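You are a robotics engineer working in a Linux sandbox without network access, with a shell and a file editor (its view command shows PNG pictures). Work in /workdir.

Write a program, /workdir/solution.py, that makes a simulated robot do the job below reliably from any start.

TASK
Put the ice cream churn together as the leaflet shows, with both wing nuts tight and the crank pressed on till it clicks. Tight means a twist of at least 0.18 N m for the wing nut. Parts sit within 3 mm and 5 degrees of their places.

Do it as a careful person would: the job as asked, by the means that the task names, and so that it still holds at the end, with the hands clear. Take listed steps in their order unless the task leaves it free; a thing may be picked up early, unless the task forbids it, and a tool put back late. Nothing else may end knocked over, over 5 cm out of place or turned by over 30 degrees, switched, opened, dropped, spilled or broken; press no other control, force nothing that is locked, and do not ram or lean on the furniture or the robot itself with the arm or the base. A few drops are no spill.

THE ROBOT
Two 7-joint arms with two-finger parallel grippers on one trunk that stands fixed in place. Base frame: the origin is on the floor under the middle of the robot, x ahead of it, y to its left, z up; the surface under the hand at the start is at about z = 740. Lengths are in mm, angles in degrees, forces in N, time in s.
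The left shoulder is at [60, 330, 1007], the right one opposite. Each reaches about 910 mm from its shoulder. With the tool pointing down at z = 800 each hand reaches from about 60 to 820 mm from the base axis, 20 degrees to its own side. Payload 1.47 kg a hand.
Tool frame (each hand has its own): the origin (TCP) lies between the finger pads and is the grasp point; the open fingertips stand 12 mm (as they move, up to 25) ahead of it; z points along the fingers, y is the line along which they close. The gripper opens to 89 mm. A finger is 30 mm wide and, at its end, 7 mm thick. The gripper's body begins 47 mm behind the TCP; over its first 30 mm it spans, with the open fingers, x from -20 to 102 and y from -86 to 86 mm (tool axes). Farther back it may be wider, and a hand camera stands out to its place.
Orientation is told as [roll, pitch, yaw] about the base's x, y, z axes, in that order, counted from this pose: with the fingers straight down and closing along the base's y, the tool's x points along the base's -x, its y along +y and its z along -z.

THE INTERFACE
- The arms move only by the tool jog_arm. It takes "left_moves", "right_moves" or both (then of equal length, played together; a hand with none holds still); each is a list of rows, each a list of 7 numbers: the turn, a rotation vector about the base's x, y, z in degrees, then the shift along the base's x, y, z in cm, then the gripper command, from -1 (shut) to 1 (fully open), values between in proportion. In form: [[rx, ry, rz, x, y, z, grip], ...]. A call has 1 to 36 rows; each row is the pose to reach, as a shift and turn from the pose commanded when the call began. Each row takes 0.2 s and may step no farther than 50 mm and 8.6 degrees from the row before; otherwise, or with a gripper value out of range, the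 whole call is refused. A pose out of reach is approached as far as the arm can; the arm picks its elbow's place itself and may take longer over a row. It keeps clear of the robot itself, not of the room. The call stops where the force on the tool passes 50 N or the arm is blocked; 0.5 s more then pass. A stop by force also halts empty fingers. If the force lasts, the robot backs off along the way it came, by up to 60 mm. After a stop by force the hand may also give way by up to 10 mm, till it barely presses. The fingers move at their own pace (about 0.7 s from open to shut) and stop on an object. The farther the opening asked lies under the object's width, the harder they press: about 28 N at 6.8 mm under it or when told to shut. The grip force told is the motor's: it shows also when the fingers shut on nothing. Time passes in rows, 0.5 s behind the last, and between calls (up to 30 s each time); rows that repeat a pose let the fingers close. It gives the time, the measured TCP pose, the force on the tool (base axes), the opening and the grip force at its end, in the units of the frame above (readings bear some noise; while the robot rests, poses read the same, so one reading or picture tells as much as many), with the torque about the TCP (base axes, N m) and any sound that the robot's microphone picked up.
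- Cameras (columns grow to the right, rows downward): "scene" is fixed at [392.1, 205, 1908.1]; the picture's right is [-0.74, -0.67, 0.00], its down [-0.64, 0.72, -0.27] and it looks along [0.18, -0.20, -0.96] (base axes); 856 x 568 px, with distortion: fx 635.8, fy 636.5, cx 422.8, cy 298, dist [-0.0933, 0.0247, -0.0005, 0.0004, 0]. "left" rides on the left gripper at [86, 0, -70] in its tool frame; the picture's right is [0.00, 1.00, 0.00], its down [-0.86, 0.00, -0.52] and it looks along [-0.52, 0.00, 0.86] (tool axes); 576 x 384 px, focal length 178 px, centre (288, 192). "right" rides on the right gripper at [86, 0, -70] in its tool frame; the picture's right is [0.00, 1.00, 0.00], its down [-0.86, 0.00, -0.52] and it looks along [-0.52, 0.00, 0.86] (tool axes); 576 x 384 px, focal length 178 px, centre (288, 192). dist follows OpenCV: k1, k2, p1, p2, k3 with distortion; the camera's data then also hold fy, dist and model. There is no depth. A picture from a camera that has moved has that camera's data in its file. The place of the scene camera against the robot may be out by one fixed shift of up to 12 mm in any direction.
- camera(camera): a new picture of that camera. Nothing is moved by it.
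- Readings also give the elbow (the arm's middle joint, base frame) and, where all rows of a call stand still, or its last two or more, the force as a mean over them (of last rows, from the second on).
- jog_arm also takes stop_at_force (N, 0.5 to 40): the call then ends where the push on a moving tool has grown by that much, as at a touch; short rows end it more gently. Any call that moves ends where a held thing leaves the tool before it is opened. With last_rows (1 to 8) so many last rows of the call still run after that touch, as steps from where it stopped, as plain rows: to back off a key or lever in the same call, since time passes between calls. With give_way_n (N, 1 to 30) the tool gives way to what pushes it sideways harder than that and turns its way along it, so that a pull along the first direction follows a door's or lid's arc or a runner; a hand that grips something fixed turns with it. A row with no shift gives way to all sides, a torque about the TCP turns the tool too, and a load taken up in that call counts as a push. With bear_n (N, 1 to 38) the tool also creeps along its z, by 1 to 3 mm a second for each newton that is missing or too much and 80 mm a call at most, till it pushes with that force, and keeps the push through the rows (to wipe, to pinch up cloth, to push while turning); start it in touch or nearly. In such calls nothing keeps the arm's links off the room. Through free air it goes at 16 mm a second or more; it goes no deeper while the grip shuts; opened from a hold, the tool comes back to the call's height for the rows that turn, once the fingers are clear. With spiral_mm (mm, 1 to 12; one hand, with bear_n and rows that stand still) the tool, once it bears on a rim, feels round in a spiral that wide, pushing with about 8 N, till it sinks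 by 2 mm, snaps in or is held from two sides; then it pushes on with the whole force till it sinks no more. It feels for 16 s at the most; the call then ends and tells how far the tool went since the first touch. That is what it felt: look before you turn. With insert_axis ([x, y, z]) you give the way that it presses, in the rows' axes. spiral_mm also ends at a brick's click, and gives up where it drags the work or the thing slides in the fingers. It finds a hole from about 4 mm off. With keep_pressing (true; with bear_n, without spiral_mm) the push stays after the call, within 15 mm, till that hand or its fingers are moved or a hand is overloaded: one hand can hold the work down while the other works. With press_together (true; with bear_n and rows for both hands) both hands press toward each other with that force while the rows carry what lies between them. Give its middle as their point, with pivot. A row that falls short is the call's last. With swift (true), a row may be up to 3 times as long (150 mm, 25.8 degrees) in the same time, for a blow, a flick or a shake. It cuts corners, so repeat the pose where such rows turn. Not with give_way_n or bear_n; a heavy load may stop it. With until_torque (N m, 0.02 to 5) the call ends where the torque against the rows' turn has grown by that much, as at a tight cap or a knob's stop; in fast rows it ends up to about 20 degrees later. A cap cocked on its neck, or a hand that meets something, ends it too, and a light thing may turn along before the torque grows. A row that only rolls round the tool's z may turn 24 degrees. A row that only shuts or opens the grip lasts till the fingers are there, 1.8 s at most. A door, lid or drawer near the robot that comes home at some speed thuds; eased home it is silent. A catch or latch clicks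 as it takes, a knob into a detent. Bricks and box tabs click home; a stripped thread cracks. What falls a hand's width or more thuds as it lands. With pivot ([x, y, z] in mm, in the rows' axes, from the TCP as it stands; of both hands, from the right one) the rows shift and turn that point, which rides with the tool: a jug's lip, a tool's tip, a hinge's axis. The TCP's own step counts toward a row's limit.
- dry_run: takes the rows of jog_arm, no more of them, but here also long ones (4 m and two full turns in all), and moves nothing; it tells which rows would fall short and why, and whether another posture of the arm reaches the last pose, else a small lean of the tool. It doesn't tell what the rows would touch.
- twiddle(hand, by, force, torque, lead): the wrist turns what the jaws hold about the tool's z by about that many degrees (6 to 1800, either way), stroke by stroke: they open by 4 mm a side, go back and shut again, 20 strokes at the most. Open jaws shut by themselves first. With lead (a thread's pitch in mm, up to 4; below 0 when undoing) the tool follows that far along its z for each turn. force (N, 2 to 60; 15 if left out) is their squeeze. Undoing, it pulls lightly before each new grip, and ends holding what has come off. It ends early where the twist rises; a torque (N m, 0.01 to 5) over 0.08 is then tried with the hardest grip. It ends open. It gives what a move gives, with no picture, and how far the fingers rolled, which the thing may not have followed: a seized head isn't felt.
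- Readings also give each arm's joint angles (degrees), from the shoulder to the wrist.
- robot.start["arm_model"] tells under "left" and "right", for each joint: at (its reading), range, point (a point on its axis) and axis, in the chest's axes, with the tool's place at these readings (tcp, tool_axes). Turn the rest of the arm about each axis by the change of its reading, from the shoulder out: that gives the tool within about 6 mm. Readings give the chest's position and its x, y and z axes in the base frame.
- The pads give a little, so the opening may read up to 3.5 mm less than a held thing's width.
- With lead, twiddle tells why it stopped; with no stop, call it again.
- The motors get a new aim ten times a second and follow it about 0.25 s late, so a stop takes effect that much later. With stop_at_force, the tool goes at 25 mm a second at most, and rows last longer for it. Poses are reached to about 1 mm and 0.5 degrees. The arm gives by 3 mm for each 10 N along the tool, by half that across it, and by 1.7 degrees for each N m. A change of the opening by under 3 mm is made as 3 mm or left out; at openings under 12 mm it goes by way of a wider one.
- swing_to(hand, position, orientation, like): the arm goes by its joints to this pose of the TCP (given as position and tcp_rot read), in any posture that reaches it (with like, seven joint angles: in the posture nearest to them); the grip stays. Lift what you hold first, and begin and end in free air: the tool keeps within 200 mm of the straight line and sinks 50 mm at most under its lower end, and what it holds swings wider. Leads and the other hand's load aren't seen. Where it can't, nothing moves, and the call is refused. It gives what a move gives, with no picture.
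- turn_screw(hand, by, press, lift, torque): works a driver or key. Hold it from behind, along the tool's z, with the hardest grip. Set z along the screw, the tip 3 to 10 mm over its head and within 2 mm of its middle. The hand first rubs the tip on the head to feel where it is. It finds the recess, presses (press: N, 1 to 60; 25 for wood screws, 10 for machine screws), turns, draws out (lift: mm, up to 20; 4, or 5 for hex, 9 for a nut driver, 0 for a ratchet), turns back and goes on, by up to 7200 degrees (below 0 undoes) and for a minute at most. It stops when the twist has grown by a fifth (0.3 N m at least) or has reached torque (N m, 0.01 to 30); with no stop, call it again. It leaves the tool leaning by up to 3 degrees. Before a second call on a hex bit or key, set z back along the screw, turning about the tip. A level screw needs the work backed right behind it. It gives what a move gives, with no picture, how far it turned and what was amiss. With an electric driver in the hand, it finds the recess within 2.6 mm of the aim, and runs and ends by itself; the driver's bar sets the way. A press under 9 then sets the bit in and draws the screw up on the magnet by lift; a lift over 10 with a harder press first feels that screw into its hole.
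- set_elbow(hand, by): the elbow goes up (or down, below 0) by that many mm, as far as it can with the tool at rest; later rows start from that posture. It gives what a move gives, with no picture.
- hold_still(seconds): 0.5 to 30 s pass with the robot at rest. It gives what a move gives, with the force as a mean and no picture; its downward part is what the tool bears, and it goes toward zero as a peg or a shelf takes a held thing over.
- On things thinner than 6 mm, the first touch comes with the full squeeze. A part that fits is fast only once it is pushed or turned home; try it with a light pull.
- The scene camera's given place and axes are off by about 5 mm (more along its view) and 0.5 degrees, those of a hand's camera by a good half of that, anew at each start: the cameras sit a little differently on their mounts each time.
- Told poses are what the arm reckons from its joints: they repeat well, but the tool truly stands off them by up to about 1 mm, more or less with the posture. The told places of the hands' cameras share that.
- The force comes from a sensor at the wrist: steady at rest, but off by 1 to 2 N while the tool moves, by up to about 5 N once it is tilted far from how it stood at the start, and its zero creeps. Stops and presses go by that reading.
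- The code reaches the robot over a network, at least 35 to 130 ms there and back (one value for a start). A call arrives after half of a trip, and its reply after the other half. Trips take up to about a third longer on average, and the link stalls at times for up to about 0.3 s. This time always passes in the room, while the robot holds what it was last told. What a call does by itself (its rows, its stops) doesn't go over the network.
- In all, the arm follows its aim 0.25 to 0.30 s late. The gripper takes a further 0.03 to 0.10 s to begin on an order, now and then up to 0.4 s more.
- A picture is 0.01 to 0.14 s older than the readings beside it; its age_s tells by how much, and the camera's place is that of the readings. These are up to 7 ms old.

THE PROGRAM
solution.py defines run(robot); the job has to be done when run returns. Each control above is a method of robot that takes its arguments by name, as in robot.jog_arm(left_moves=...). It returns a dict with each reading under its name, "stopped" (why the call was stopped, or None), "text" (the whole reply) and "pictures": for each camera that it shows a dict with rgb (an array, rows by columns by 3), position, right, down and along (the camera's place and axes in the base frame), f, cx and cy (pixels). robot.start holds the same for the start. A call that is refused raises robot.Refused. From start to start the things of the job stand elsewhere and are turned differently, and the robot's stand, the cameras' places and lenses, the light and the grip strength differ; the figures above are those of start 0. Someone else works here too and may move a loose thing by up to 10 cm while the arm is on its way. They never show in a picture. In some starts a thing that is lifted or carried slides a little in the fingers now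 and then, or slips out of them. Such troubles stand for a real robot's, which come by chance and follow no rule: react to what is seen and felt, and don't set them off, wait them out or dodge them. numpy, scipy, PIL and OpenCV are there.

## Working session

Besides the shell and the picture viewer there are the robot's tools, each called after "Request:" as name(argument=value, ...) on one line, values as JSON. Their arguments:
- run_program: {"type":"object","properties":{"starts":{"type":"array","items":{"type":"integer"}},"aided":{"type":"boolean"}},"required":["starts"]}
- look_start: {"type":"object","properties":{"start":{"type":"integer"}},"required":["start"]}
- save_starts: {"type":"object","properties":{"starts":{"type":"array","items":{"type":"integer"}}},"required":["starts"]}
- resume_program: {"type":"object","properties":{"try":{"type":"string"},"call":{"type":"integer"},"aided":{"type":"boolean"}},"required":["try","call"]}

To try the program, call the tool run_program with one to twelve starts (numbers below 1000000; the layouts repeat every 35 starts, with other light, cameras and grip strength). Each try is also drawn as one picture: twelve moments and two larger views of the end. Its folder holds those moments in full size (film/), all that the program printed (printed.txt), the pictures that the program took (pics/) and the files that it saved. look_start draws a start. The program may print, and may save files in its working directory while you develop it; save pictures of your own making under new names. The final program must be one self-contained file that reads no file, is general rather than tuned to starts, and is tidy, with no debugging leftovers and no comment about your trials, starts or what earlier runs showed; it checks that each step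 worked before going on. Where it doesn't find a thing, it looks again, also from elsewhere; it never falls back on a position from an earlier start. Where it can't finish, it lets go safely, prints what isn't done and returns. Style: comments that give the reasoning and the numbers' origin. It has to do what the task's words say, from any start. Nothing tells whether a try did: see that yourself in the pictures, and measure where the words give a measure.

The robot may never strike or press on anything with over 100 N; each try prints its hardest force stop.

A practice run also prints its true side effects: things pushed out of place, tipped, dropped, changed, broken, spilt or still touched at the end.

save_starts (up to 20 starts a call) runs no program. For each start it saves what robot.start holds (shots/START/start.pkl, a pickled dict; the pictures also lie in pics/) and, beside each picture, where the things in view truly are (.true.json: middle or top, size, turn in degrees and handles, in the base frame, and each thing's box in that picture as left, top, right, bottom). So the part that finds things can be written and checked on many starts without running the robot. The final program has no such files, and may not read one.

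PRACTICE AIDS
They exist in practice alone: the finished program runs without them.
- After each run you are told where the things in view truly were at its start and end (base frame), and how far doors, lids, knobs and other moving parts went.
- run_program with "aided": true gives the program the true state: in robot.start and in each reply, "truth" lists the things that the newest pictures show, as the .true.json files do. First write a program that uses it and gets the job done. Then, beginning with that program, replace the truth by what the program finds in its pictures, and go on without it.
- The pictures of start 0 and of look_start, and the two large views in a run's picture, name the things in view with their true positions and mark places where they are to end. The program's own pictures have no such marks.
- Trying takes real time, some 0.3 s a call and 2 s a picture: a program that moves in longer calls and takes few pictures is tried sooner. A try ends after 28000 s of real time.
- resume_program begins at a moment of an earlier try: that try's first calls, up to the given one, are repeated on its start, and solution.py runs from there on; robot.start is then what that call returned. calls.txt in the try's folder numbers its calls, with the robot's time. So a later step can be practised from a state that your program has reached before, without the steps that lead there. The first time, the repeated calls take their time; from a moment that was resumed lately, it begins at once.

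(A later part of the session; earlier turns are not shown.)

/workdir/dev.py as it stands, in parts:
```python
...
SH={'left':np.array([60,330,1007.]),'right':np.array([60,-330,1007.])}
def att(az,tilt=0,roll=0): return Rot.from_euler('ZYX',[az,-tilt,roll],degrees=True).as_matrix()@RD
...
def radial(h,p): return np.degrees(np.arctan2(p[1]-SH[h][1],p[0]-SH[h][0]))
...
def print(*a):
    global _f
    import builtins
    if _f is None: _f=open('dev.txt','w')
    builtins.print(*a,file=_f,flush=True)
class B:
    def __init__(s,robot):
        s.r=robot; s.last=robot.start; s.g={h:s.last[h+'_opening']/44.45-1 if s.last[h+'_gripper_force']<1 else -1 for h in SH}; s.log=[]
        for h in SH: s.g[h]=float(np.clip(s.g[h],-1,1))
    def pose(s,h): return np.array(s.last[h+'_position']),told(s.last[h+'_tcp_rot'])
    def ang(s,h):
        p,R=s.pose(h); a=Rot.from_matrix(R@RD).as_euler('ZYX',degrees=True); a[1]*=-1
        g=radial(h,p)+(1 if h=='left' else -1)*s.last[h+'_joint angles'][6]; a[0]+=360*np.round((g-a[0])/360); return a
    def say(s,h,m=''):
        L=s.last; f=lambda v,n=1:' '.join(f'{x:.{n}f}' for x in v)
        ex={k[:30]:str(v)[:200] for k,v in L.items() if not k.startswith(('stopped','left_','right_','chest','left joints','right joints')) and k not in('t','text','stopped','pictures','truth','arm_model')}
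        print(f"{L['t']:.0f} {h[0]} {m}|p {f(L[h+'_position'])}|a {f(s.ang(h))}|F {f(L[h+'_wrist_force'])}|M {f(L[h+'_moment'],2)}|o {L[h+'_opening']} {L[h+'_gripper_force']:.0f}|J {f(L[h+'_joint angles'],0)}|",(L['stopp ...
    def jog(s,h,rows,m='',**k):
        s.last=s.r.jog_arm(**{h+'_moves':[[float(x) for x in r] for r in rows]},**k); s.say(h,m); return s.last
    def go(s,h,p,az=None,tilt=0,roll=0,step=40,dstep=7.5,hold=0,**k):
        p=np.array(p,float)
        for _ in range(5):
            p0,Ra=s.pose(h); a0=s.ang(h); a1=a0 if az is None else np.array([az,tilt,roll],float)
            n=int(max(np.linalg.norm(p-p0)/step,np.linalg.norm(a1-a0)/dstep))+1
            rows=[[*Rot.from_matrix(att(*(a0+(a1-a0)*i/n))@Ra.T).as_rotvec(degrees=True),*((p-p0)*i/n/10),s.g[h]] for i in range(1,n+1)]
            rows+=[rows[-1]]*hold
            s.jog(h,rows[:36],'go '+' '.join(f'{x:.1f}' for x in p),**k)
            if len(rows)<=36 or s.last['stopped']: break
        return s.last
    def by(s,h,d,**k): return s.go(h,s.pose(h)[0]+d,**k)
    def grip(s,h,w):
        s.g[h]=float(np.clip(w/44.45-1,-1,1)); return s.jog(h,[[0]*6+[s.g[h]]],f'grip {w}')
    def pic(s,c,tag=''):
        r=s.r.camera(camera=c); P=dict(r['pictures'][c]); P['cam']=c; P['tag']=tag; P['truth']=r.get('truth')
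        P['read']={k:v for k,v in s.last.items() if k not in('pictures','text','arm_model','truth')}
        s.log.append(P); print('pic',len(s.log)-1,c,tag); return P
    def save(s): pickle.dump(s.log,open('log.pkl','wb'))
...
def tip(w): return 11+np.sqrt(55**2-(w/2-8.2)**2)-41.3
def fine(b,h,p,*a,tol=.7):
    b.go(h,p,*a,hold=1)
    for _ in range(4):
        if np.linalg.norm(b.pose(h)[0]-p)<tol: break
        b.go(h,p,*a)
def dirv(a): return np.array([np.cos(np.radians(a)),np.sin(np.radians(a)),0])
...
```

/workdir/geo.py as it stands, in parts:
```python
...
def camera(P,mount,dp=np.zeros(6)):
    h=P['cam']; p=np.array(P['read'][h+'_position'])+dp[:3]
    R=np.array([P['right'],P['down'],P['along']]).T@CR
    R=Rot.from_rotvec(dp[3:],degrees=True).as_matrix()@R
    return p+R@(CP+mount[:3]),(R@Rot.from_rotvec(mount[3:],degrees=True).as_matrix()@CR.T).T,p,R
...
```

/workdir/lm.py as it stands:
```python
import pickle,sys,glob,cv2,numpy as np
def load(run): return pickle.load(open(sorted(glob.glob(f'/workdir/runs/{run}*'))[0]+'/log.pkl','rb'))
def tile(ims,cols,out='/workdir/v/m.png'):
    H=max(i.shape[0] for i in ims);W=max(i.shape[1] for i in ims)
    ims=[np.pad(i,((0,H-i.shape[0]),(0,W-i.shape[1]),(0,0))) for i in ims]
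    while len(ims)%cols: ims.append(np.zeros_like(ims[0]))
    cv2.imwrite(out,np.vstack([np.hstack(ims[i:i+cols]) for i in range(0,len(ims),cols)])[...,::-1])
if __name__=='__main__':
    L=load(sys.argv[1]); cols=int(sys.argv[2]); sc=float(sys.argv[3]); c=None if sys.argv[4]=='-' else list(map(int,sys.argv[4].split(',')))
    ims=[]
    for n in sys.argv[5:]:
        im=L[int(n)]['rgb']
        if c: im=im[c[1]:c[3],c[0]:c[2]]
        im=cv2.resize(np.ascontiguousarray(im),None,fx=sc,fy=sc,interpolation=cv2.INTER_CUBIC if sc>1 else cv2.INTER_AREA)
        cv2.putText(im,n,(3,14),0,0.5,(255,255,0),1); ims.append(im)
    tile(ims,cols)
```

View /workdir/v/m.png

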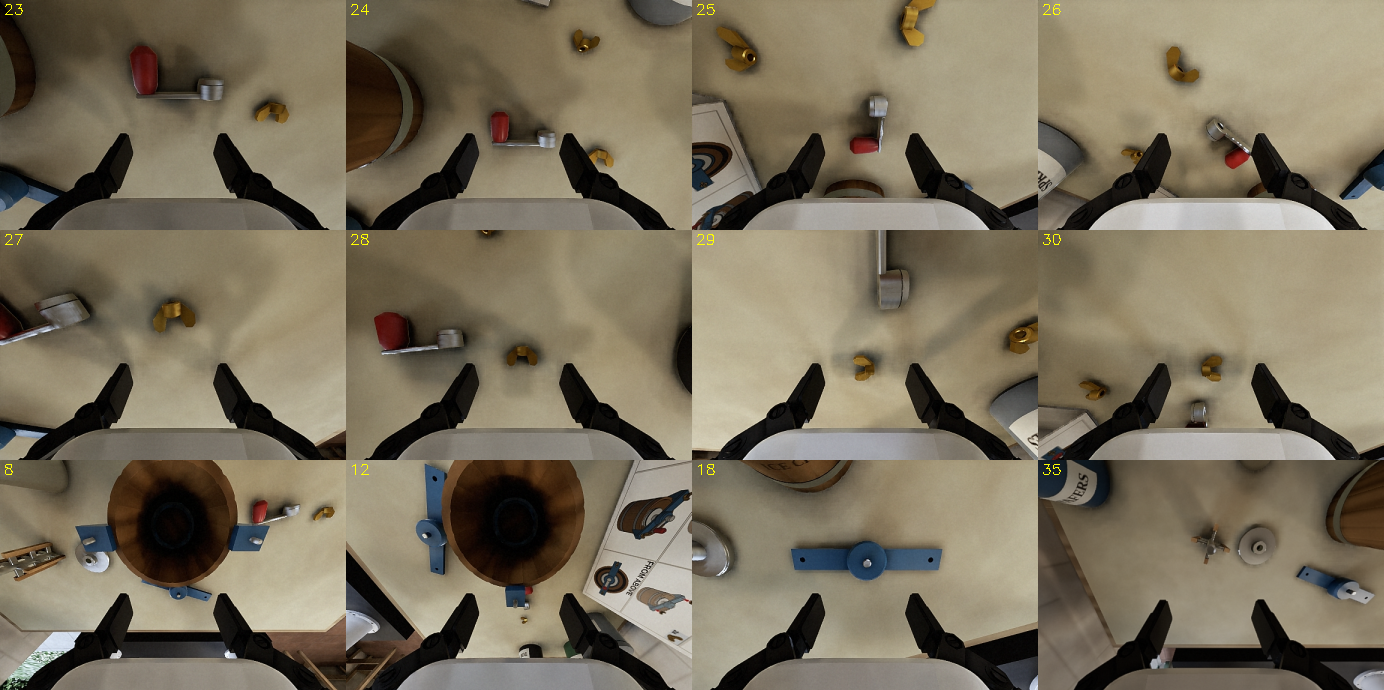

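```bash
cd /workdir
python3 - <<'E'
import re
s=open('/workdir/dev.py').read()
s=s.replace("        for h in SH: s.g[h]=float(np.clip(s.g[h],-1,1))\n","        for h in SH: s.g[h]=float(np.clip(s.g[h],-1,1))\n        s.cmd={h:s.pose(h) for h in SH}\n")
s=s.replace("""        s.last=s.r.jog_arm(**{h+'_moves':[[float(x) for x in r] for r in rows]},**k); s.say(h,m); return s.last""",
"""        s.last=s.r.jog_arm(**{h+'_moves':[[float(x) for x in r] for r in rows]},**k); s.say(h,m)
        p,R=s.cmd[h]; r=np.array(rows[-1],float); s.cmd[h]=(p+r[3:6]*10,Rot.from_rotvec(r[:3],degrees=True).as_matrix()@R)
        if s.last['stopped'] or 'bear_n' in k or 'give_way_n' in k or 'pivot' in k or np.linalg.norm(s.cmd[h][0]-s.pose(h)[0])>3: s.cmd[h]=s.pose(h)
        if 'left the tool' in (s.last['stopped'] or '') : s.save(); raise SystemExit('lost')
        return s.last""")
s=s.replace("p0,Ra=s.pose(h); a0=s.ang(h);","p0,Ra=s.cmd[h]; a0=s.ang(h,Ra);")
s=s.replace("""    def ang(s,h):
        p,R=s.pose(h);""","""    def ang(s,h,Rr=None):
        p,R=s.pose(h); R=R if Rr is None else Rr;""")
s=s.replace("def by(s,h,d,**k): return s.go(h,s.pose(h)[0]+d,**k)","def by(s,h,d,**k): return s.go(h,s.cmd[h][0]+d,**k)")
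s=s.replace("ex={k[:30]:str(v)[:200]","ex={k[:300]:str(v)[:300]").replace("[:170]","[:400]")
s=s.replace("""|J {f(L[h+'_joint angles'],0)}|\"""","""|J {f(L[h+'_joint angles'],0)}|e {L[h+'_elbow'][2]:.0f}|\"""")
s=s.replace("""        b.go(h,p,*a)
""","""        b.by(h,p-b.pose(h)[0],hold=1)
""")
s=s.replace("s.log.append(P); print('pic',len(s.log)-1,c,tag); return P","s.log.append(P); print('pic',len(s.log)-1,c,tag,[(t['name'],t.get('middle'),t.get('turn'),t.get('tilt')) for t in (P['truth'] or []) if t['name'] in s.watch]); s.save(); return P")
s=s.replace("class B:\n","class B:\n    watch=()\n")
open('/workdir/dev.py','w').write(s)
from lm import *
L=load('007'); print([t for t in L[20]['truth'] if t['name'] in('wing nut','gear bridge','ice cream pail')])
E
```

```text
[{'name': 'gear bridge', 'centre': [656.0, 0.0, 898.0], 'size': [224.0, 54.0, 42.0], 'yaw': 90.0, 'tilt': 0, 'foot_top_z': [877.0, 919.0]}, {'name': 'wing nut', 'centre': [680.0, -325.0, 747.0], 'size': [34.0, 14.0, 22.0], 'yaw': -80.0, 'tilt': 90, 'foot_top_z': [740.0, 754.0]}, {'name': 'wing nut', 'centre': [826.0, -259.0, 747.0], 'size': [34.0, 14.0, 22.0], 'yaw': 85.0, 'tilt': 90, 'foot_top_z': [740.0, 754.0]}, {'name': 'ice cream pail', 'centre': [655.0, 0.0, 816.0], 'size': [224.0, 164.0, 152.0], 'yaw': -90.0, 'tilt': 0, 'foot_top_z': [740.0, 891.0]}]
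```

```bash
cd /workdir; sed -i "s/t.get('middle'),t.get('turn'),t.get('tilt')/t['centre'],t['yaw'],t['tilt'],t['foot_top_z']/" dev.py
cat > solution.py <<'E'
import sys; sys.path.insert(0,'/workdir')
from dev import *
def run(robot):
    b=B(robot); b.watch=('wing nut',); h='right'; up=np.array([0,0,1.])
    b.go('left',[450,250,1000],-30,10); b.go('left',[520,60,980],-50,60)
    th=10; az=-170
    foot=np.array([679.5,-325,747])-11*dirv(az)      # middle of the underside
    R=att(az,-th)
    c1=foot+28*dirv(az)-6*up
    p=c1-R@[15,0,tip(34)]
    G=R.T@(foot-p); 
    b.grip(h,50)
    b.go(h,[600,-325,850],az,0);b.go(h,p+50*up,az,-th); b.pic(h,'pre'); fine(b,h,p,az,-th); b.grip(h,0); b.pic(h,'nut held')
    b.go(h,p+40*up,az,-th,step=20); b.pic(h,'lifted')
    b.go(h,[600,-250,950],-60,0); 
    S=np.array([655,-97,891.3]); R=att(30,90-th)
    q=S-R@G
    b.go(h,q+40*up,30,90-th); b.pic(h,'over'); b.pic('left','over'); fine(b,h,q+4*up,30,90-th); b.pic(h,'near'); b.pic('left','near')
    b.jog(h,[[0]*6+[-1]]*5,'spiral',bear_n=5,spiral_mm=3,insert_axis=[0,0,-1]); b.pic(h,'on'); b.pic('left','on')
    b.grip(h,50); b.pic(h,'released'); b.pic('left','released')
    b.by(h,40*up); b.pic(h,'away'); b.pic('left','away')
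    b.save()
E
```

```text
(no output)
```

Request:
resume_program(try="007_start0", call=69, aided=true)

```text
start 0: the program crashed; ended at 111 s after 13 calls; force stops 0; side effects: none; picture: runs/010_start0/film.png
truly, at the start (base frame, mm): cream can middle [753.0, 233.0, 792.0], turned -37.0 degrees; dasher middle [591.0, 313.0, 809.0], turned 73.0 degrees; can lid middle [579.0, 209.0, 752.0], turned 76.0 degrees; gear bridge middle [478.0, -16.0, 761.0], turned 69.0 degrees; wing nut middle [680.0, -325.0, 747.0], turned -80.0 degrees; wing nut middle [826.0, -259.0, 747.0], turned 85.0 degrees; crank middle [689.0, -212.0, 752.0], turned 106.0 degrees; wafer tin middle [715.0, 560.0, 800.0], turned -62.0 degrees; toffee tin middle [715.0, -560.0, 790.0], turned -118.0 degrees; ice cream pail middle [655.0, 0.0, 816.0], turned -90.0 degrees; sprinkle crock middle [935.0, -345.0, 800.0], turned -107.0 degrees; cone tin middle [925.0, -520.0, 830.0], turned -116.0 degrees
truly, at the end (base frame, mm): cream can middle [656.0, 0.0, 804.0], turned -47.0 degrees; dasher middle [722.0, 298.0, 764.0], turned 67.0 degrees; can lid middle [656.0, -1.0, 861.0], turned 66.0 degrees; gear bridge middle [656.0, 0.0, 898.0], turned 90.0 degrees; wing nut middle [624.0, -343.0, 747.0], turned 19.0 degrees; wing nut middle [826.0, -259.0, 747.0], turned 85.0 degrees; crank middle [689.0, -212.0, 752.0], turned 106.0 degrees; ice cream pail middle [655.0, 0.0, 816.0], turned -90.0 degrees; toffee tin middle [715.0, -560.0, 790.0], turned -118.0 degrees; sprinkle crock middle [935.0, -345.0, 800.0], turned -107.0 degrees; cone tin middle [925.0, -520.0, 830.0], turned -116.0 degrees; leaflet middle [957.0, 12.0, 873.0], turned -90.0 degrees
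lost
```

```bash
cd /workdir; cut -c1-230 runs/010*/dev.txt; python3 lm.py 010 3 2 188,130,388,290 0 1 2
```

```text
93 l go 450.0 250.0 1000.0|p 449.7 250.0 999.9|a -29.8 10.0 -0.2|F 0.2 0.0 -0.1|M -0.02 0.01 -0.01|o 50.0 0|J 9 -22 1 136 5 57 -22|e 1298|  
95 l go 520.0 60.0 980.0|p 520.7 59.9 980.0|a -49.7 60.2 -0.3|F -0.3 -0.1 0.1|M -0.01 0.00 0.03|o 50.0 0|J 63 -7 -33 136 116 17 -130|e 1303|  
97 r grip 50|p 500.2 -328.9 1001.0|a -0.3 0.3 0.0|F 0.2 -0.1 0.1|M 0.03 0.04 0.00|o 49.7 0|J 64 -14 -58 119 -13 69 11|e 1298|  
103 r go 600.0 -325.0 850.0|p 599.6 -325.4 849.4|a -169.8 0.1 0.0|F 0.4 -0.3 0.2|M 0.06 0.06 -0.01|o 49.7 0|J 54 39 -63 107 40 60 144|e 1220|  
104 r go 673.2 -326.1 817.2|p 673.4 -326.4 816.9|a -169.7 -10.0 0.1|F 0.3 0.0 0.1|M 0.02 0.05 0.00|o 49.7 0|J 44 46 -53 100 51 50 139|e 1187|  
pic 0 right pre [('wing nut', [680.0, -325.0, 747.0], -80.0, 90, [740.0, 754.0]), ('wing nut', [826.0, -259.0, 747.0], 85.0, 90, [740.0, 754.0])]
105 r go 673.2 -326.1 767.2|p 672.5 -327.1 767.0|a -169.8 -10.1 -0.1|F -0.4 -0.3 -0.2|M 0.03 -0.05 0.00|o 49.7 0|J 42 51 -50 100 57 46 135|e 1165|  
106 r go 673.9 -325.1 767.5|p 673.1 -325.6 767.1|a -169.8 -10.2 -0.1|F 0.0 0.0 -0.3|M 0.00 0.01 -0.01|o 49.7 0|J 42 51 -50 100 57 46 135|e 1164|  
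108 r grip 0|p 673.1 -325.7 767.1|a -169.8 -10.2 -0.1|F 0.0 0.0 -0.4|M 0.00 0.01 -0.01|o 33.8 28|J 42 51 -50 100 57 46 135|e 1165|  
pic 1 right nut held [('wing nut', [680.0, -325.0, 747.0], -80.0, 90, [740.0, 755.0]), ('wing nut', [826.0, -259.0, 747.0], 85.0, 90, [740.0, 754.0])]
109 r go 673.2 -326.1 807.2|p 672.2 -326.7 806.7|a -169.8 -10.1 -0.1|F -0.2 -0.2 0.1|M 0.02 -0.01 0.00|o 33.8 28|J 44 47 -53 100 53 49 138|e 1183|  
pic 2 right lifted [('wing nut', [679.0, -325.0, 787.0], -80.0, 90, [780.0, 794.0]), ('wing nut', [826.0, -259.0, 747.0], 85.0, 90, [740.0, 754.0])]
111 r go 600.0 -250.0 950.0|p 644.9 -298.4 859.5|a -129.2 -6.7 0.1|F 0.3 -0.3 -0.3|M 0.05 0.05 0.00|o 0.0 23|J 43 36 -50 100 40 57 106|e 1223| stopped in row 6 (right hand): the held thing left the tool; the commanded pose is now 
```

View /workdir/v/m.png

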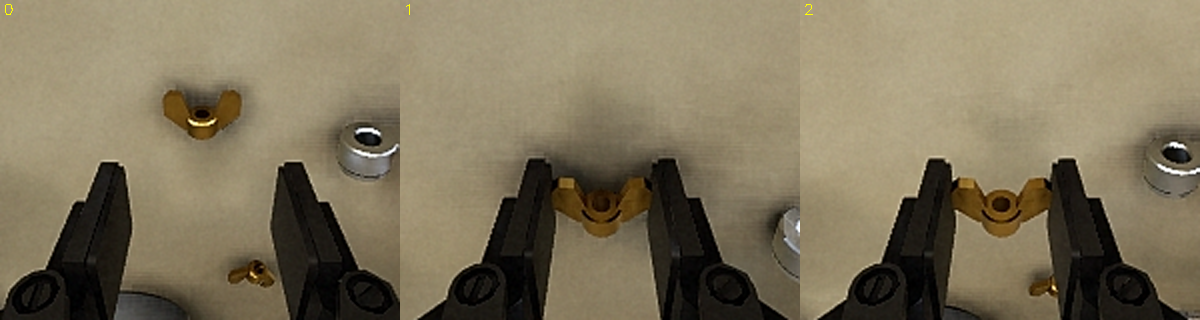

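```bash
cd /workdir; cat > solution.py <<'E'
import sys; sys.path.insert(0,'/workdir')
from dev import *
up=np.array([0,0,1.])
def run(robot):
    b=B(robot); b.watch=('dasher','can lid','gear bridge','cream can')
    P=np.array([655,-100,0.])
    def put(h,name,xy,z,w,dz,lift,az,tilt,az2=None,F=8):
        b.watch=(name,); az2=az if az2 is None else az2
        p=np.array([*xy,z],float); b.grip(h,w)
        b.go(h,[*xy,980],az,tilt); b.go(h,p+60*up,az,tilt); b.pic(h,name+' pre'); fine(b,h,p,az,tilt); b.grip(h,0); b.pic(h,name+' held')
        b.go(h,p+lift*up,az,tilt); q=P+(z+dz)*up
        b.go(h,P+(z+lift)*up,az2,tilt); b.pic(h,name+' over')
        return q
    h='left'
    b.go('right',[350,-450,1000],0,0)
    q=put(h,'can',(736,109),838,89,12,155,-25,20); fine(b,h,q+25*up,-25,20); b.go(h,q-4*up,-25,20,stop_at_force=6); b.grip(h,89); b.pic(h,'can done'); b.by(h,140*up)
    q=put(h,'dasher',(505,118),866,50,15,160,-25,20); fine(b,h,q+108*up,-25,20); b.pic(h,'mouth'); b.go(h,q+20*up,-25,20,stop_at_force=4);  b.go(h,q-10*up,-25,20,stop_at_force=6); b.pic(h,'down'); b.grip(h,50); b.pic(h,'dasher done'); b.by(h,100*up)
    b.go(h,[450,200,1000],-25,20)
    h='right'
    q=put(h,'can lid',(482,-165),779,55,109,170,20,15); fine(b,h,q+48*up,20,15); b.pic(h,'near'); b.go(h,q-4*up,20,15,stop_at_force=6); b.pic(h,'down'); b.grip(h,55); b.pic(h,'lid done'); b.by(h,80*up)
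    q=put(h,'gear bridge',(692,-387),775,75,137,180,0,15); fine(b,h,q+25*up,0,15); b.pic(h,'near'); b.go(h,q-4*up,0,15,stop_at_force=10); b.pic(h,'down'); b.grip(h,75); b.pic(h,'bridge done'); b.by(h,80*up)
    b.go(h,[500,-330,1000],0,0)
    b.save()
E
grep -A1 "gear bridge" layouts.txt | sed -n 4,5p
```

```text
     gear bridge [692.0, -387.0, 761.0] [224.0, 54.0, 42.0] -90.0 0 [740.0, 782.0] {}
     ice cream pail [655.0, -100.0, 816.0] [224.0, 164.0, 152.0] -90.0 0 [740.0, 891.0] {}
```

Request:
run_program(starts=[1], aided=true)

```text
start 1: the program crashed; ended at 17 s after 9 calls; force stops 0; side effects: none; picture: runs/011_start1/film.png
truly, at the start (base frame, mm): cream can middle [736.0, 109.0, 792.0], turned 33.0 degrees; dasher middle [505.0, 118.0, 809.0], turned 49.0 degrees; can lid middle [482.0, -165.0, 752.0], turned 3.0 degrees; gear bridge middle [692.0, -387.0, 761.0], turned -90.0 degrees; wing nut middle [461.0, -1.0, 747.0], turned -6.0 degrees; wing nut middle [612.0, -428.0, 747.0], turned -23.0 degrees; crank middle [592.0, -262.0, 752.0], turned -18.0 degrees; ice cream pail middle [655.0, -100.0, 816.0], turned -90.0 degrees
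truly, at the end (base frame, mm): cream can middle [781.0, 196.0, 776.0], turned -54.0 degrees; dasher middle [505.0, 118.0, 809.0], turned 49.0 degrees; can lid middle [482.0, -165.0, 752.0], turned 3.0 degrees; gear bridge middle [692.0, -387.0, 761.0], turned -90.0 degrees; wing nut middle [461.0, -1.0, 747.0], turned -6.0 degrees; wing nut middle [612.0, -428.0, 747.0], turned -23.0 degrees; crank middle [592.0, -262.0, 752.0], turned -18.0 degrees; ice cream pail middle [655.0, -100.0, 816.0], turned -90.0 degrees; leaflet middle [928.0, -79.0, 873.0], turned -87.0 degrees; praline tin middle [935.0, 245.0, 790.0], turned -73.0 degrees; rock salt crock middle [925.0, 420.0, 825.0], turned -64.0 degrees; wafer tin middle [715.0, 460.0, 800.0], turned -62.0 degrees
lost
```

```bash
cd /workdir; cut -c1-260 runs/011*/dev.txt; python3 lm.py 011 2 1 - 0 1
```

```text
6 r go 350.0 -450.0 1000.0|p 350.1 -449.5 999.6|a -0.1 -0.2 -0.1|F -0.1 0.0 -0.3|M 0.00 -0.01 0.00|o 88.9 0|J 14 -37 -29 140 -18 75 -5|e 1268|  
6 l grip 89|p 456.0 79.4 1030.8|a -180.1 -0.0 0.0|F -0.1 0.2 -0.1|M -0.03 -0.01 0.00|o 88.9 0|J 27 -2 5 109 0 73 -148|e 1302|  
11 l go 736.0 109.0 980.0|p 736.0 109.1 980.0|a -24.6 20.0 -0.3|F -0.4 0.1 -0.2|M -0.02 -0.05 0.00|o 88.9 0|J 30 35 -18 74 17 53 -16|e 1218|  
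12 l go 736.0 109.0 898.0|p 736.5 109.0 899.5|a -24.7 20.2 -0.2|F -0.5 0.1 0.2|M -0.01 -0.06 0.01|o 88.9 0|J 29 39 -16 82 18 42 -18|e 1205|  
pic 0 left can pre []
14 l go 736.0 109.0 838.0|p 735.9 109.1 837.4|a -24.8 19.9 -0.1|F 0.0 -0.2 -0.3|M 0.02 0.00 0.01|o 88.9 0|J 28 43 -14 84 20 35 -19|e 1185|  
15 l grip 0|p 735.8 109.1 837.3|a -24.8 20.0 -0.1|F -0.2 -0.1 -0.1|M 0.03 -0.01 0.03|o 70.7 28|J 28 43 -14 84 20 35 -19|e 1185|  
pic 1 left can held []
17 l go 736.0 109.0 993.0|p 736.1 108.5 992.5|a -24.8 19.8 0.1|F -0.4 0.0 -0.7|M -0.01 -0.07 0.01|o 0.0 16|J 28 35 -16 72 14 55 -14|e 1219| stopped in row 4 (left hand): the held thing left the tool; the commanded pose is now the measured one 
```

View /workdir/runs/011_start1/film.png

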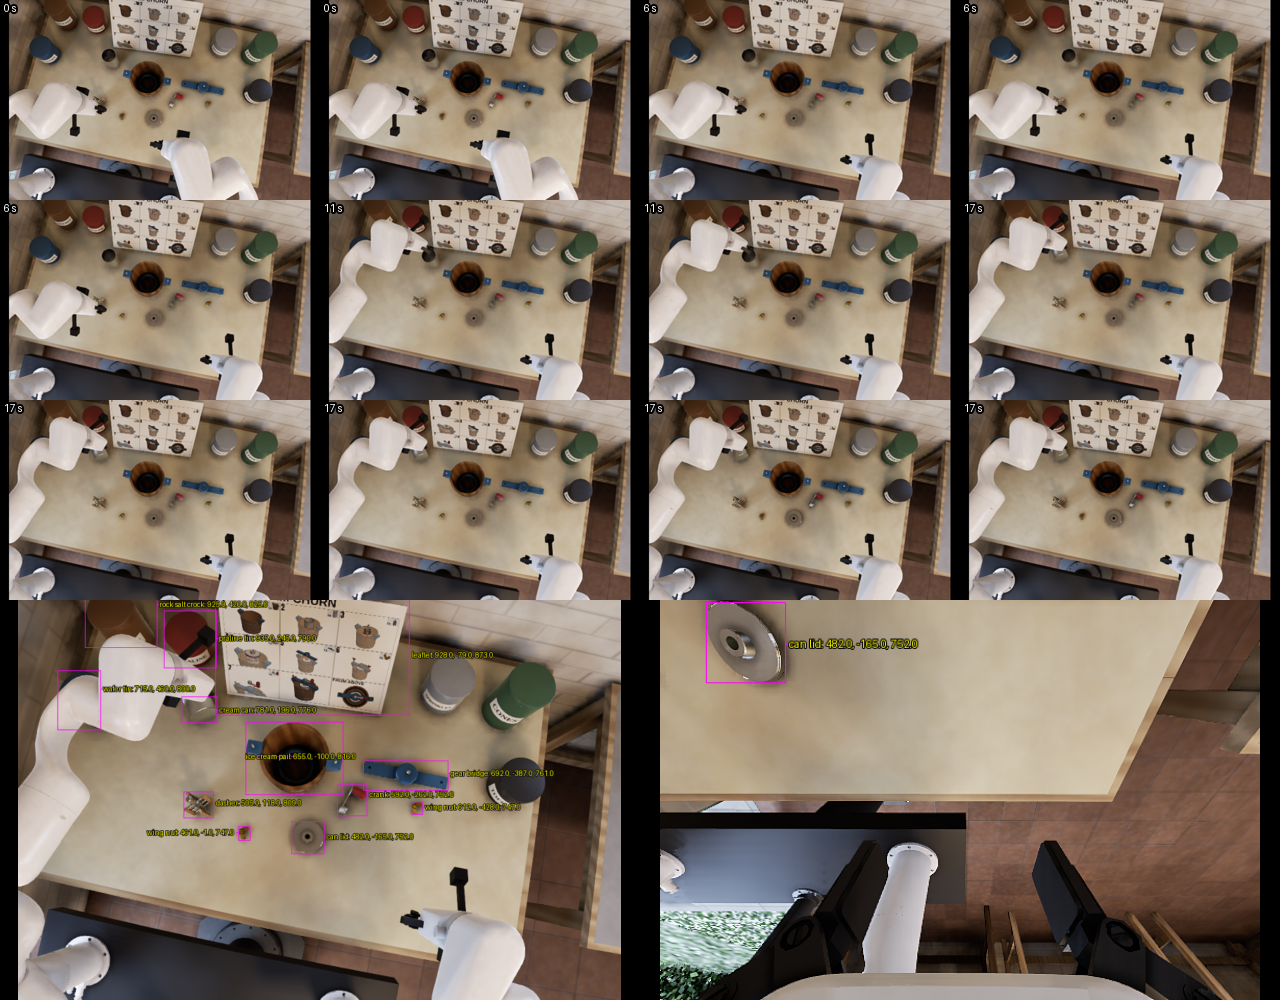

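```bash
cd /workdir
cat > solution.py <<'E'
import sys; sys.path.insert(0,'/workdir')
from dev import *
up=np.array([0,0,1.])
def run(robot):
    b=B(robot)
    b.go('left',[300,480,1050],0,0); b.go('right',[300,-480,1050],0,0)
    def true(name):
        T=robot.camera(camera='scene')['truth']; return [t for t in T if t['name']==name][0]
    P=np.array([*true('ice cream pail')['centre'][:2],0.])
    def put(name,z,w,dz,lift,near,F):
        b.watch=(name,); t=true(name); p=np.array([*t['centre'][:2],z],float)
        h='left' if p[1]+P[1]>0 else 'right'; az=radial(h,p); az2=radial(h,P); tilt=18
        if name=='gear bridge': az=(t['yaw']+90-az+90)%180-90+az; az2=0
        b.grip(h,w)
        b.go(h,[*p[:2],980],az,tilt); b.go(h,p+70*up,az,tilt); b.pic(h,name+' pre'); p[:2]=true(name)['centre'][:2] if 0 else [t for t in b.log[-1]['truth']+[t] if t['name']==name][0]['centre'][:2]
        b.go(h,p+70*up,az,tilt); fine(b,h,p,az,tilt); b.grip(h,0); b.pic(h,name+' held')
        b.go(h,p+lift*up,az,tilt); q=P+(z+dz)*up
        b.go(h,P+(z+lift)*up,az2,tilt); fine(b,h,q+near*up,az2,tilt); b.pic(h,name+' over')
        b.go(h,q-6*up,az2,tilt,stop_at_force=F); b.pic(h,'down'); b.grip(h,w); b.pic(h,name+' done'); b.go(h,P+1000*up,az2,tilt)
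        b.go(h,[350,450 if h=='left' else -450,1030],0,0)
    put('cream can',838,89,12,160,25,6)
    put('dasher',866,50,15,165,108,6)
    put('can lid',779,55,109,175,50,6)
    put('gear bridge',775,75,137,185,25,10)
    b.save()
E
```

```text
(no output)
```

Request:
run_program(starts=[2,4,5], aided=true)

```text
start 2: the program crashed; ended at 11 s after 3 calls; force stops 0; side effects: none; picture: runs/012_start2/film.png
truly, at the start (base frame, mm): cream can middle [559.0, 86.0, 792.0], turned 49.0 degrees; dasher middle [380.0, 177.0, 809.0], turned 44.0 degrees; can lid middle [633.0, 253.0, 752.0], turned 144.0 degrees; gear bridge middle [605.0, -358.0, 761.0], turned -121.0 degrees; wing nut middle [435.0, -72.0, 747.0], turned -66.0 degrees; wing nut middle [764.0, -28.0, 747.0], turned 41.0 degrees; crank middle [757.0, -362.0, 752.0], turned -91.0 degrees; ice cream pail middle [605.0, -100.0, 816.0], turned -90.0 degrees; toffee tin middle [665.0, -660.0, 790.0], turned -118.0 degrees
truly, at the end (base frame, mm): cream can middle [559.0, 86.0, 792.0], turned 49.0 degrees; dasher middle [380.0, 177.0, 809.0], turned 44.0 degrees; can lid middle [633.0, 253.0, 752.0], turned 144.0 degrees; gear bridge middle [605.0, -358.0, 761.0], turned -121.0 degrees; wing nut middle [435.0, -72.0, 747.0], turned -66.0 degrees; wing nut middle [764.0, -28.0, 747.0], turned 41.0 degrees; crank middle [757.0, -362.0, 752.0], turned -91.0 degrees; wafer tin middle [665.0, 460.0, 800.0], turned -62.0 degrees
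Traceback (most recent call last):
  File "solution.py", line 9, in run
    P=np.array([*true('ice cream pail')['centre'][:2],0.])
                 ~~~~^^^^^^^^^^^^^^^^^^
  File "solution.py", line 8, in true
    T=robot.camera(camera='scene')['truth']; return [t for t in T if t['name']==name][0]
                                                    ~~~~~~~~~~~~~~~~~~~~~~~~~~~~~~~~~^^^
IndexError: list index out of range

start 4: the program crashed; ended at 11 s after 3 calls; force stops 0; side effects: none; picture: runs/012_start4/film.png
truly, at the start (base frame, mm): cream can middle [711.0, 125.0, 792.0], turned -100.0 degrees; dasher middle [706.0, 283.0, 809.0], turned 108.0 degrees; can lid middle [492.0, 208.0, 752.0], turned 128.0 degrees; gear bridge middle [652.0, -324.0, 761.0], turned -64.0 degrees; wing nut middle [410.0, -114.0, 747.0], turned 122.0 degrees; wing nut middle [760.0, -295.0, 747.0], turned 94.0 degrees; crank middle [491.0, -359.0, 752.0], turned -132.0 degrees; wafer tin middle [715.0, 510.0, 800.0], turned -62.0 degrees
truly, at the end (base frame, mm): cream can middle [711.0, 125.0, 792.0], turned -100.0 degrees; dasher middle [706.0, 283.0, 809.0], turned 108.0 degrees; can lid middle [492.0, 208.0, 752.0], turned 128.0 degrees; gear bridge middle [652.0, -324.0, 761.0], turned -64.0 degrees; wing nut middle [410.0, -114.0, 747.0], turned 122.0 degrees; wing nut middle [760.0, -295.0, 747.0], turned 94.0 degrees; crank middle [491.0, -359.0, 752.0], turned -132.0 degrees
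Traceback (most recent call last):
  File "solution.py", line 9, in run
    P=np.array([*true('ice cream pail')['centre'][:2],0.])
                 ~~~~^^^^^^^^^^^^^^^^^^
  File "solution.py", line 8, in true
    T=robot.camera(camera='scene')['truth']; return [t for t in T if t['name']==name][0]
                                                    ~~~~~~~~~~~~~~~~~~~~~~~~~~~~~~~~~^^^
IndexError: list index out of range

start 5: the program crashed; ended at 11 s after 3 calls; force stops 0; side effects: none; picture: runs/012_start5/film.png
truly, at the start (base frame, mm): cream can middle [457.0, 288.0, 792.0], turned 31.0 degrees; dasher middle [537.0, 412.0, 809.0], turned 15.0 degrees; can lid middle [585.0, 217.0, 752.0], turned -130.0 degrees; gear bridge middle [714.0, -254.0, 761.0], turned -65.0 degrees; wing nut middle [458.0, -336.0, 747.0], turned -79.0 degrees; wing nut middle [543.0, -375.0, 747.0], turned 45.0 degrees; crank middle [358.0, -105.0, 752.0], turned 24.0 degrees; ice cream pail middle [605.0, 0.0, 816.0], turned -90.0 degrees
truly, at the end (base frame, mm): cream can middle [457.0, 288.0, 792.0], turned 31.0 degrees; dasher middle [537.0, 412.0, 809.0], turned 15.0 degrees; can lid middle [585.0, 217.0, 752.0], turned -130.0 degrees; gear bridge middle [714.0, -254.0, 761.0], turned -65.0 degrees; wing nut middle [458.0, -336.0, 747.0], turned -79.0 degrees; wing nut middle [543.0, -375.0, 747.0], turned 45.0 degrees; crank middle [358.0, -105.0, 752.0], turned 24.0 degrees
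Traceback (most recent call last):
  File "solution.py", line 9, in run
    P=np.array([*true('ice cream pail')['centre'][:2],0.])
                 ~~~~^^^^^^^^^^^^^^^^^^
  File "solution.py", line 8, in true
    T=robot.camera(camera='scene')['truth']; return [t for t in T if t['name']==name][0]
                                                    ~~~~~~~~~~~~~~~~~~~~~~~~~~~~~~~~~^^^
IndexError: list index out of range
```

```bash
cd /workdir; ls runs/012_start2/pics | head; python3 - <<'E'
import cv2,glob,pickle
from lm import tile
ims=[cv2.resize(cv2.imread(sorted(glob.glob(f'runs/012_start{s}/pics/*scene.png'))[-1])[...,::-1],None,fx=.45,fy=.45,interpolation=cv2.INTER_AREA) for s in (2,4,5)]
for s in (7,10,13,16,19,22,25,28,31,34,35,36,39):
    S=pickle.load(open(f'shots/{s}/start.pkl','rb')); im=cv2.resize(S['pictures']['scene']['rgb'],None,fx=.45,fy=.45,interpolation=cv2.INTER_AREA); cv2.putText(im,str(s),(3,14),0,.5,(255,255,0),1); ims.append(im)
tile(ims,4)
E
```

```text
000_left.json
000_left.png
000_right.json
000_right.png
000_scene.json
000_scene.png
005_scene.json
005_scene.png
```

View /workdir/v/m.png

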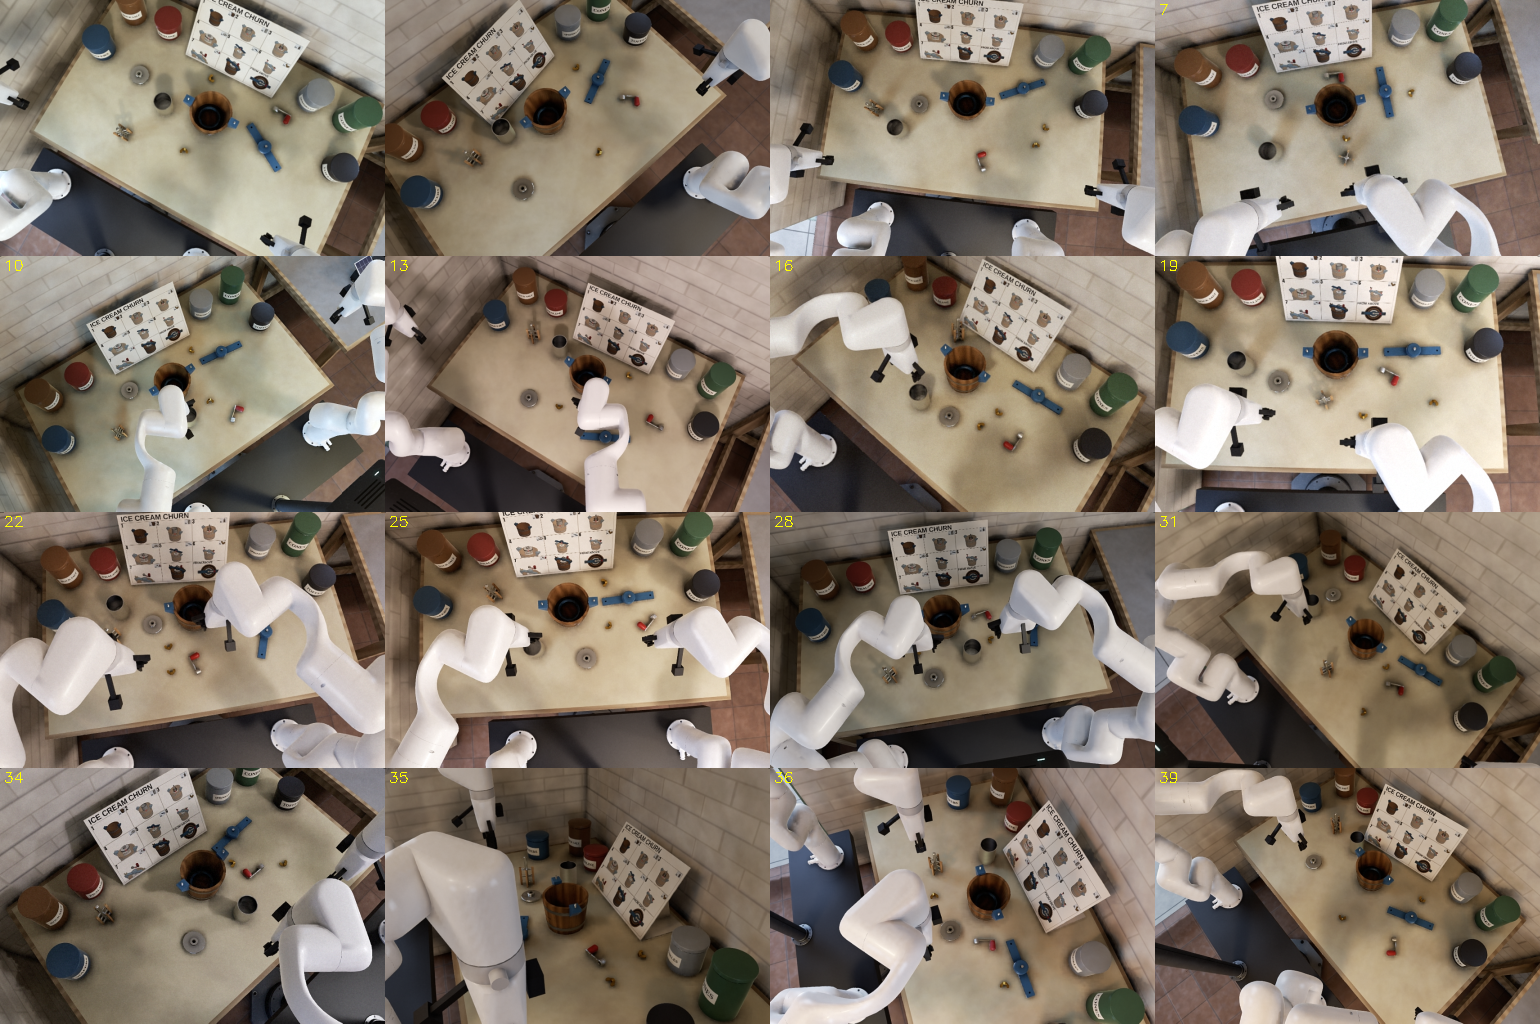

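```bash
cd /workdir; cat > pails.py <<'E'
import json,glob,numpy as np
OFF={'ice cream pail':(0,0),'wafer tin':(60,560),'toffee tin':(60,-560),'sprinkle crock':(280,-345),'praline tin':(280,345),'cone tin':(270,-520),'rock salt crock':(270,520)}
def pail(T):
    for t in T:
        if t['name'] in OFF: return np.array([*(np.array(t['centre'][:2])-OFF[t['name']]),0.])
E
sed -i "s/    P=np.array(\[\*true('ice cream pail').*/    from pails import pail; P=pail(robot.start['truth']+robot.camera(camera='scene')['truth'])/" solution.py; sed -i "s/return \[t for t in T if t\['name'\]==name\]\[0\]/return [t for t in T+robot.start['truth'] if t['name']==name][0]/" solution.py; sed -n 5,10p solution.py
```

```text
    b=B(robot)
    b.go('left',[300,480,1050],0,0); b.go('right',[300,-480,1050],0,0)
    def true(name):
        T=robot.camera(camera='scene')['truth']; return [t for t in T+robot.start['truth'] if t['name']==name][0]
    from pails import pail; P=pail(robot.start['truth']+robot.camera(camera='scene')['truth'])
    def put(name,z,w,dz,lift,near,F):
```

Request:
run_program(starts=[2,4,5], aided=true)

```text
start 2: the program ran to its end; ended at 119 s after 88 calls; force stops 0; side effects: none; picture: runs/013_start2/film.png
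truly, at the start (base frame, mm): cream can middle [559.0, 86.0, 792.0], turned 49.0 degrees; dasher middle [380.0, 177.0, 809.0], turned 44.0 degrees; can lid middle [633.0, 253.0, 752.0], turned 144.0 degrees; gear bridge middle [605.0, -358.0, 761.0], turned -121.0 degrees; wing nut middle [435.0, -72.0, 747.0], turned -66.0 degrees; wing nut middle [764.0, -28.0, 747.0], turned 41.0 degrees; crank middle [757.0, -362.0, 752.0], turned -91.0 degrees; ice cream pail middle [605.0, -100.0, 816.0], turned -90.0 degrees; toffee tin middle [665.0, -660.0, 790.0], turned -118.0 degrees
truly, at the end (base frame, mm): cream can middle [605.0, -100.0, 804.0], turned 33.0 degrees; dasher middle [605.0, -100.0, 825.0], turned 32.0 degrees; can lid middle [604.0, -100.0, 861.0], turned 114.0 degrees; gear bridge middle [605.0, -99.0, 898.0], turned -90.0 degrees; wing nut middle [435.0, -72.0, 747.0], turned -66.0 degrees; wing nut middle [764.0, -28.0, 747.0], turned 41.0 degrees; crank middle [757.0, -362.0, 752.0], turned -91.0 degrees; wafer tin middle [665.0, 460.0, 800.0], turned -62.0 degrees; toffee tin middle [665.0, -660.0, 790.0], turned -118.0 degrees

start 4: the program ran to its end; ended at 117 s after 86 calls; force stops 0; side effects: none; picture: runs/013_start4/film.png
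truly, at the start (base frame, mm): cream can middle [711.0, 125.0, 792.0], turned -100.0 degrees; dasher middle [706.0, 283.0, 809.0], turned 108.0 degrees; can lid middle [492.0, 208.0, 752.0], turned 128.0 degrees; gear bridge middle [652.0, -324.0, 761.0], turned -64.0 degrees; wing nut middle [410.0, -114.0, 747.0], turned 122.0 degrees; wing nut middle [760.0, -295.0, 747.0], turned 94.0 degrees; crank middle [491.0, -359.0, 752.0], turned -132.0 degrees; wafer tin middle [715.0, 510.0, 800.0], turned -62.0 degrees
truly, at the end (base frame, mm): cream can middle [655.0, -49.0, 804.0], turned -114.0 degrees; dasher middle [655.0, -50.0, 825.0], turned 80.0 degrees; can lid middle [655.0, -50.0, 861.0], turned 112.0 degrees; gear bridge middle [656.0, -49.0, 898.0], turned -90.0 degrees; wing nut middle [410.0, -114.0, 747.0], turned 122.0 degrees; wing nut middle [760.0, -295.0, 747.0], turned 94.0 degrees; crank middle [491.0, -359.0, 752.0], turned -132.0 degrees; wafer tin middle [715.0, 510.0, 800.0], turned -62.0 degrees

start 5: the program crashed; ended at 20 s after 13 calls; force stops 0; side effects: none; picture: runs/013_start5/film.png
truly, at the start (base frame, mm): cream can middle [457.0, 288.0, 792.0], turned 31.0 degrees; dasher middle [537.0, 412.0, 809.0], turned 15.0 degrees; can lid middle [585.0, 217.0, 752.0], turned -130.0 degrees; gear bridge middle [714.0, -254.0, 761.0], turned -65.0 degrees; wing nut middle [458.0, -336.0, 747.0], turned -79.0 degrees; wing nut middle [543.0, -375.0, 747.0], turned 45.0 degrees; crank middle [358.0, -105.0, 752.0], turned 24.0 degrees; ice cream pail middle [605.0, 0.0, 816.0], turned -90.0 degrees
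truly, at the end (base frame, mm): cream can middle [534.0, 294.0, 776.0], turned 94.0 degrees; dasher middle [537.0, 412.0, 809.0], turned 15.0 degrees; can lid middle [585.0, 217.0, 752.0], turned -130.0 degrees; gear bridge middle [714.0, -254.0, 761.0], turned -65.0 degrees; wing nut middle [458.0, -336.0, 747.0], turned -79.0 degrees; wing nut middle [543.0, -375.0, 747.0], turned 45.0 degrees; crank middle [358.0, -105.0, 752.0], turned 24.0 degrees; ice cream pail middle [605.0, 0.0, 816.0], turned -90.0 degrees; wafer tin middle [665.0, 560.0, 800.0], turned -62.0 degrees
lost
```

```bash
cd /workdir; tail -3 runs/013_start5/dev.txt | cut -c1-200; grep -v "^pic" runs/013_start2/dev.txt | grep -B1 -A1 FORCE | cut -c1-140; tail -2 runs/013_start2/calls.txt | cut -c1-100; tail -1 runs/013_start4/calls.txt | cut -c1-100; python3 - <<'E'
from lm import *
import pickle
L=pickle.load(open('runs/013_start2/log.pkl','rb'))
tile([cv2.resize(np.ascontiguousarray(p['rgb'][40:340,138:438]),None,fx=1,fy=1) for p in L],5)
E
```

```text
18 l grip 0|p 456.8 288.3 838.0|a -5.8 18.0 -0.1|F 0.3 0.4 0.7|M -0.05 0.13 -0.03|o 71.3 29|J 10 -8 -5 158 -2 13 2|e 1304|  
pic 1 left cream can held [('cream can', [457.0, 288.0, 793.0], 31.0, 0, [740.0, 845.0])]
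20 l go 457.0 288.0 998.0|p 456.5 288.2 977.6|a -5.8 18.2 -0.2|F 0.5 0.1 0.4|M 0.00 0.09 -0.01|o 0.0 22|J 11 -27 -5 147 -4 42 3|e 1292| stopped in row 5 (left hand): the held thing left the tool; the 
31 r go 604.4 -100.9 875.0|p 605.1 -100.5 875.3|a 23.1 17.9 -0.1|F 0.3 0.0 -1.2|M -0.02 0.06 0.00|o 71.2 28|J 12 19 11 115 -7 28 5|e 1268|  
33 r go 605.0 -100.0 844.0|p 605.9 -100.0 850.4|a 23.1 18.0 0.0|F -0.4 -0.4 0.7|M 0.05 -0.03 0.01|o 71.2 28|J 13 22 10 116 -8 25 5|e 1261| s
35 r grip 89|p 606.0 -99.9 850.5|a 23.1 18.0 0.0|F -0.2 -0.2 0.4|M 0.02 -0.02 0.01|o 88.4 0|J 13 22 10 116 -8 25 5|e 1261|  
--
54 l go 605.0 -100.0 989.0|p 605.0 -100.1 988.6|a -38.5 18.0 0.2|F 0.0 0.0 -0.8|M 0.01 0.00 0.01|o 12.0 28|J 38 31 1 77 -1 54 0|e 1231|  
60 l go 605.0 -100.0 875.0|p 606.0 -100.1 881.2|a -38.5 18.1 0.2|F -0.4 -0.1 0.0|M -0.05 -0.09 0.02|o 12.0 28|J 39 36 -1 86 1 39 -1|e 1212| 
61 l grip 50|p 604.5 -99.5 881.0|a -38.5 18.1 0.2|F -0.4 0.1 -0.9|M 0.01 -0.03 0.01|o 49.1 0|J 39 36 -1 87 1 39 -0|e 1213|  
--
84 l go 605.7 -100.3 938.4|p 604.8 -100.4 938.5|a -38.2 18.0 0.1|F -0.3 -0.3 -0.3|M 0.05 -0.03 0.02|o 27.9 28|J 43 33 -6 82 4 47 -2|e 1225| 
87 l go 605.0 -100.0 882.0|p 604.1 -100.0 888.8|a -38.2 18.1 -0.0|F 0.1 -0.4 0.6|M 0.01 -0.08 0.03|o 27.9 28|J 42 36 -5 86 4 40 -2|e 1215| s
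88 l grip 55|p 604.1 -100.0 888.8|a -38.2 18.1 -0.0|F -0.5 0.0 0.3|M 0.00 -0.06 0.02|o 55.2 0|J 42 36 -5 86 4 40 -2|e 1215|  
87 116.2 s jog_arm
88 119.1 s jog_arm
86 117.4 s jog_arm
```

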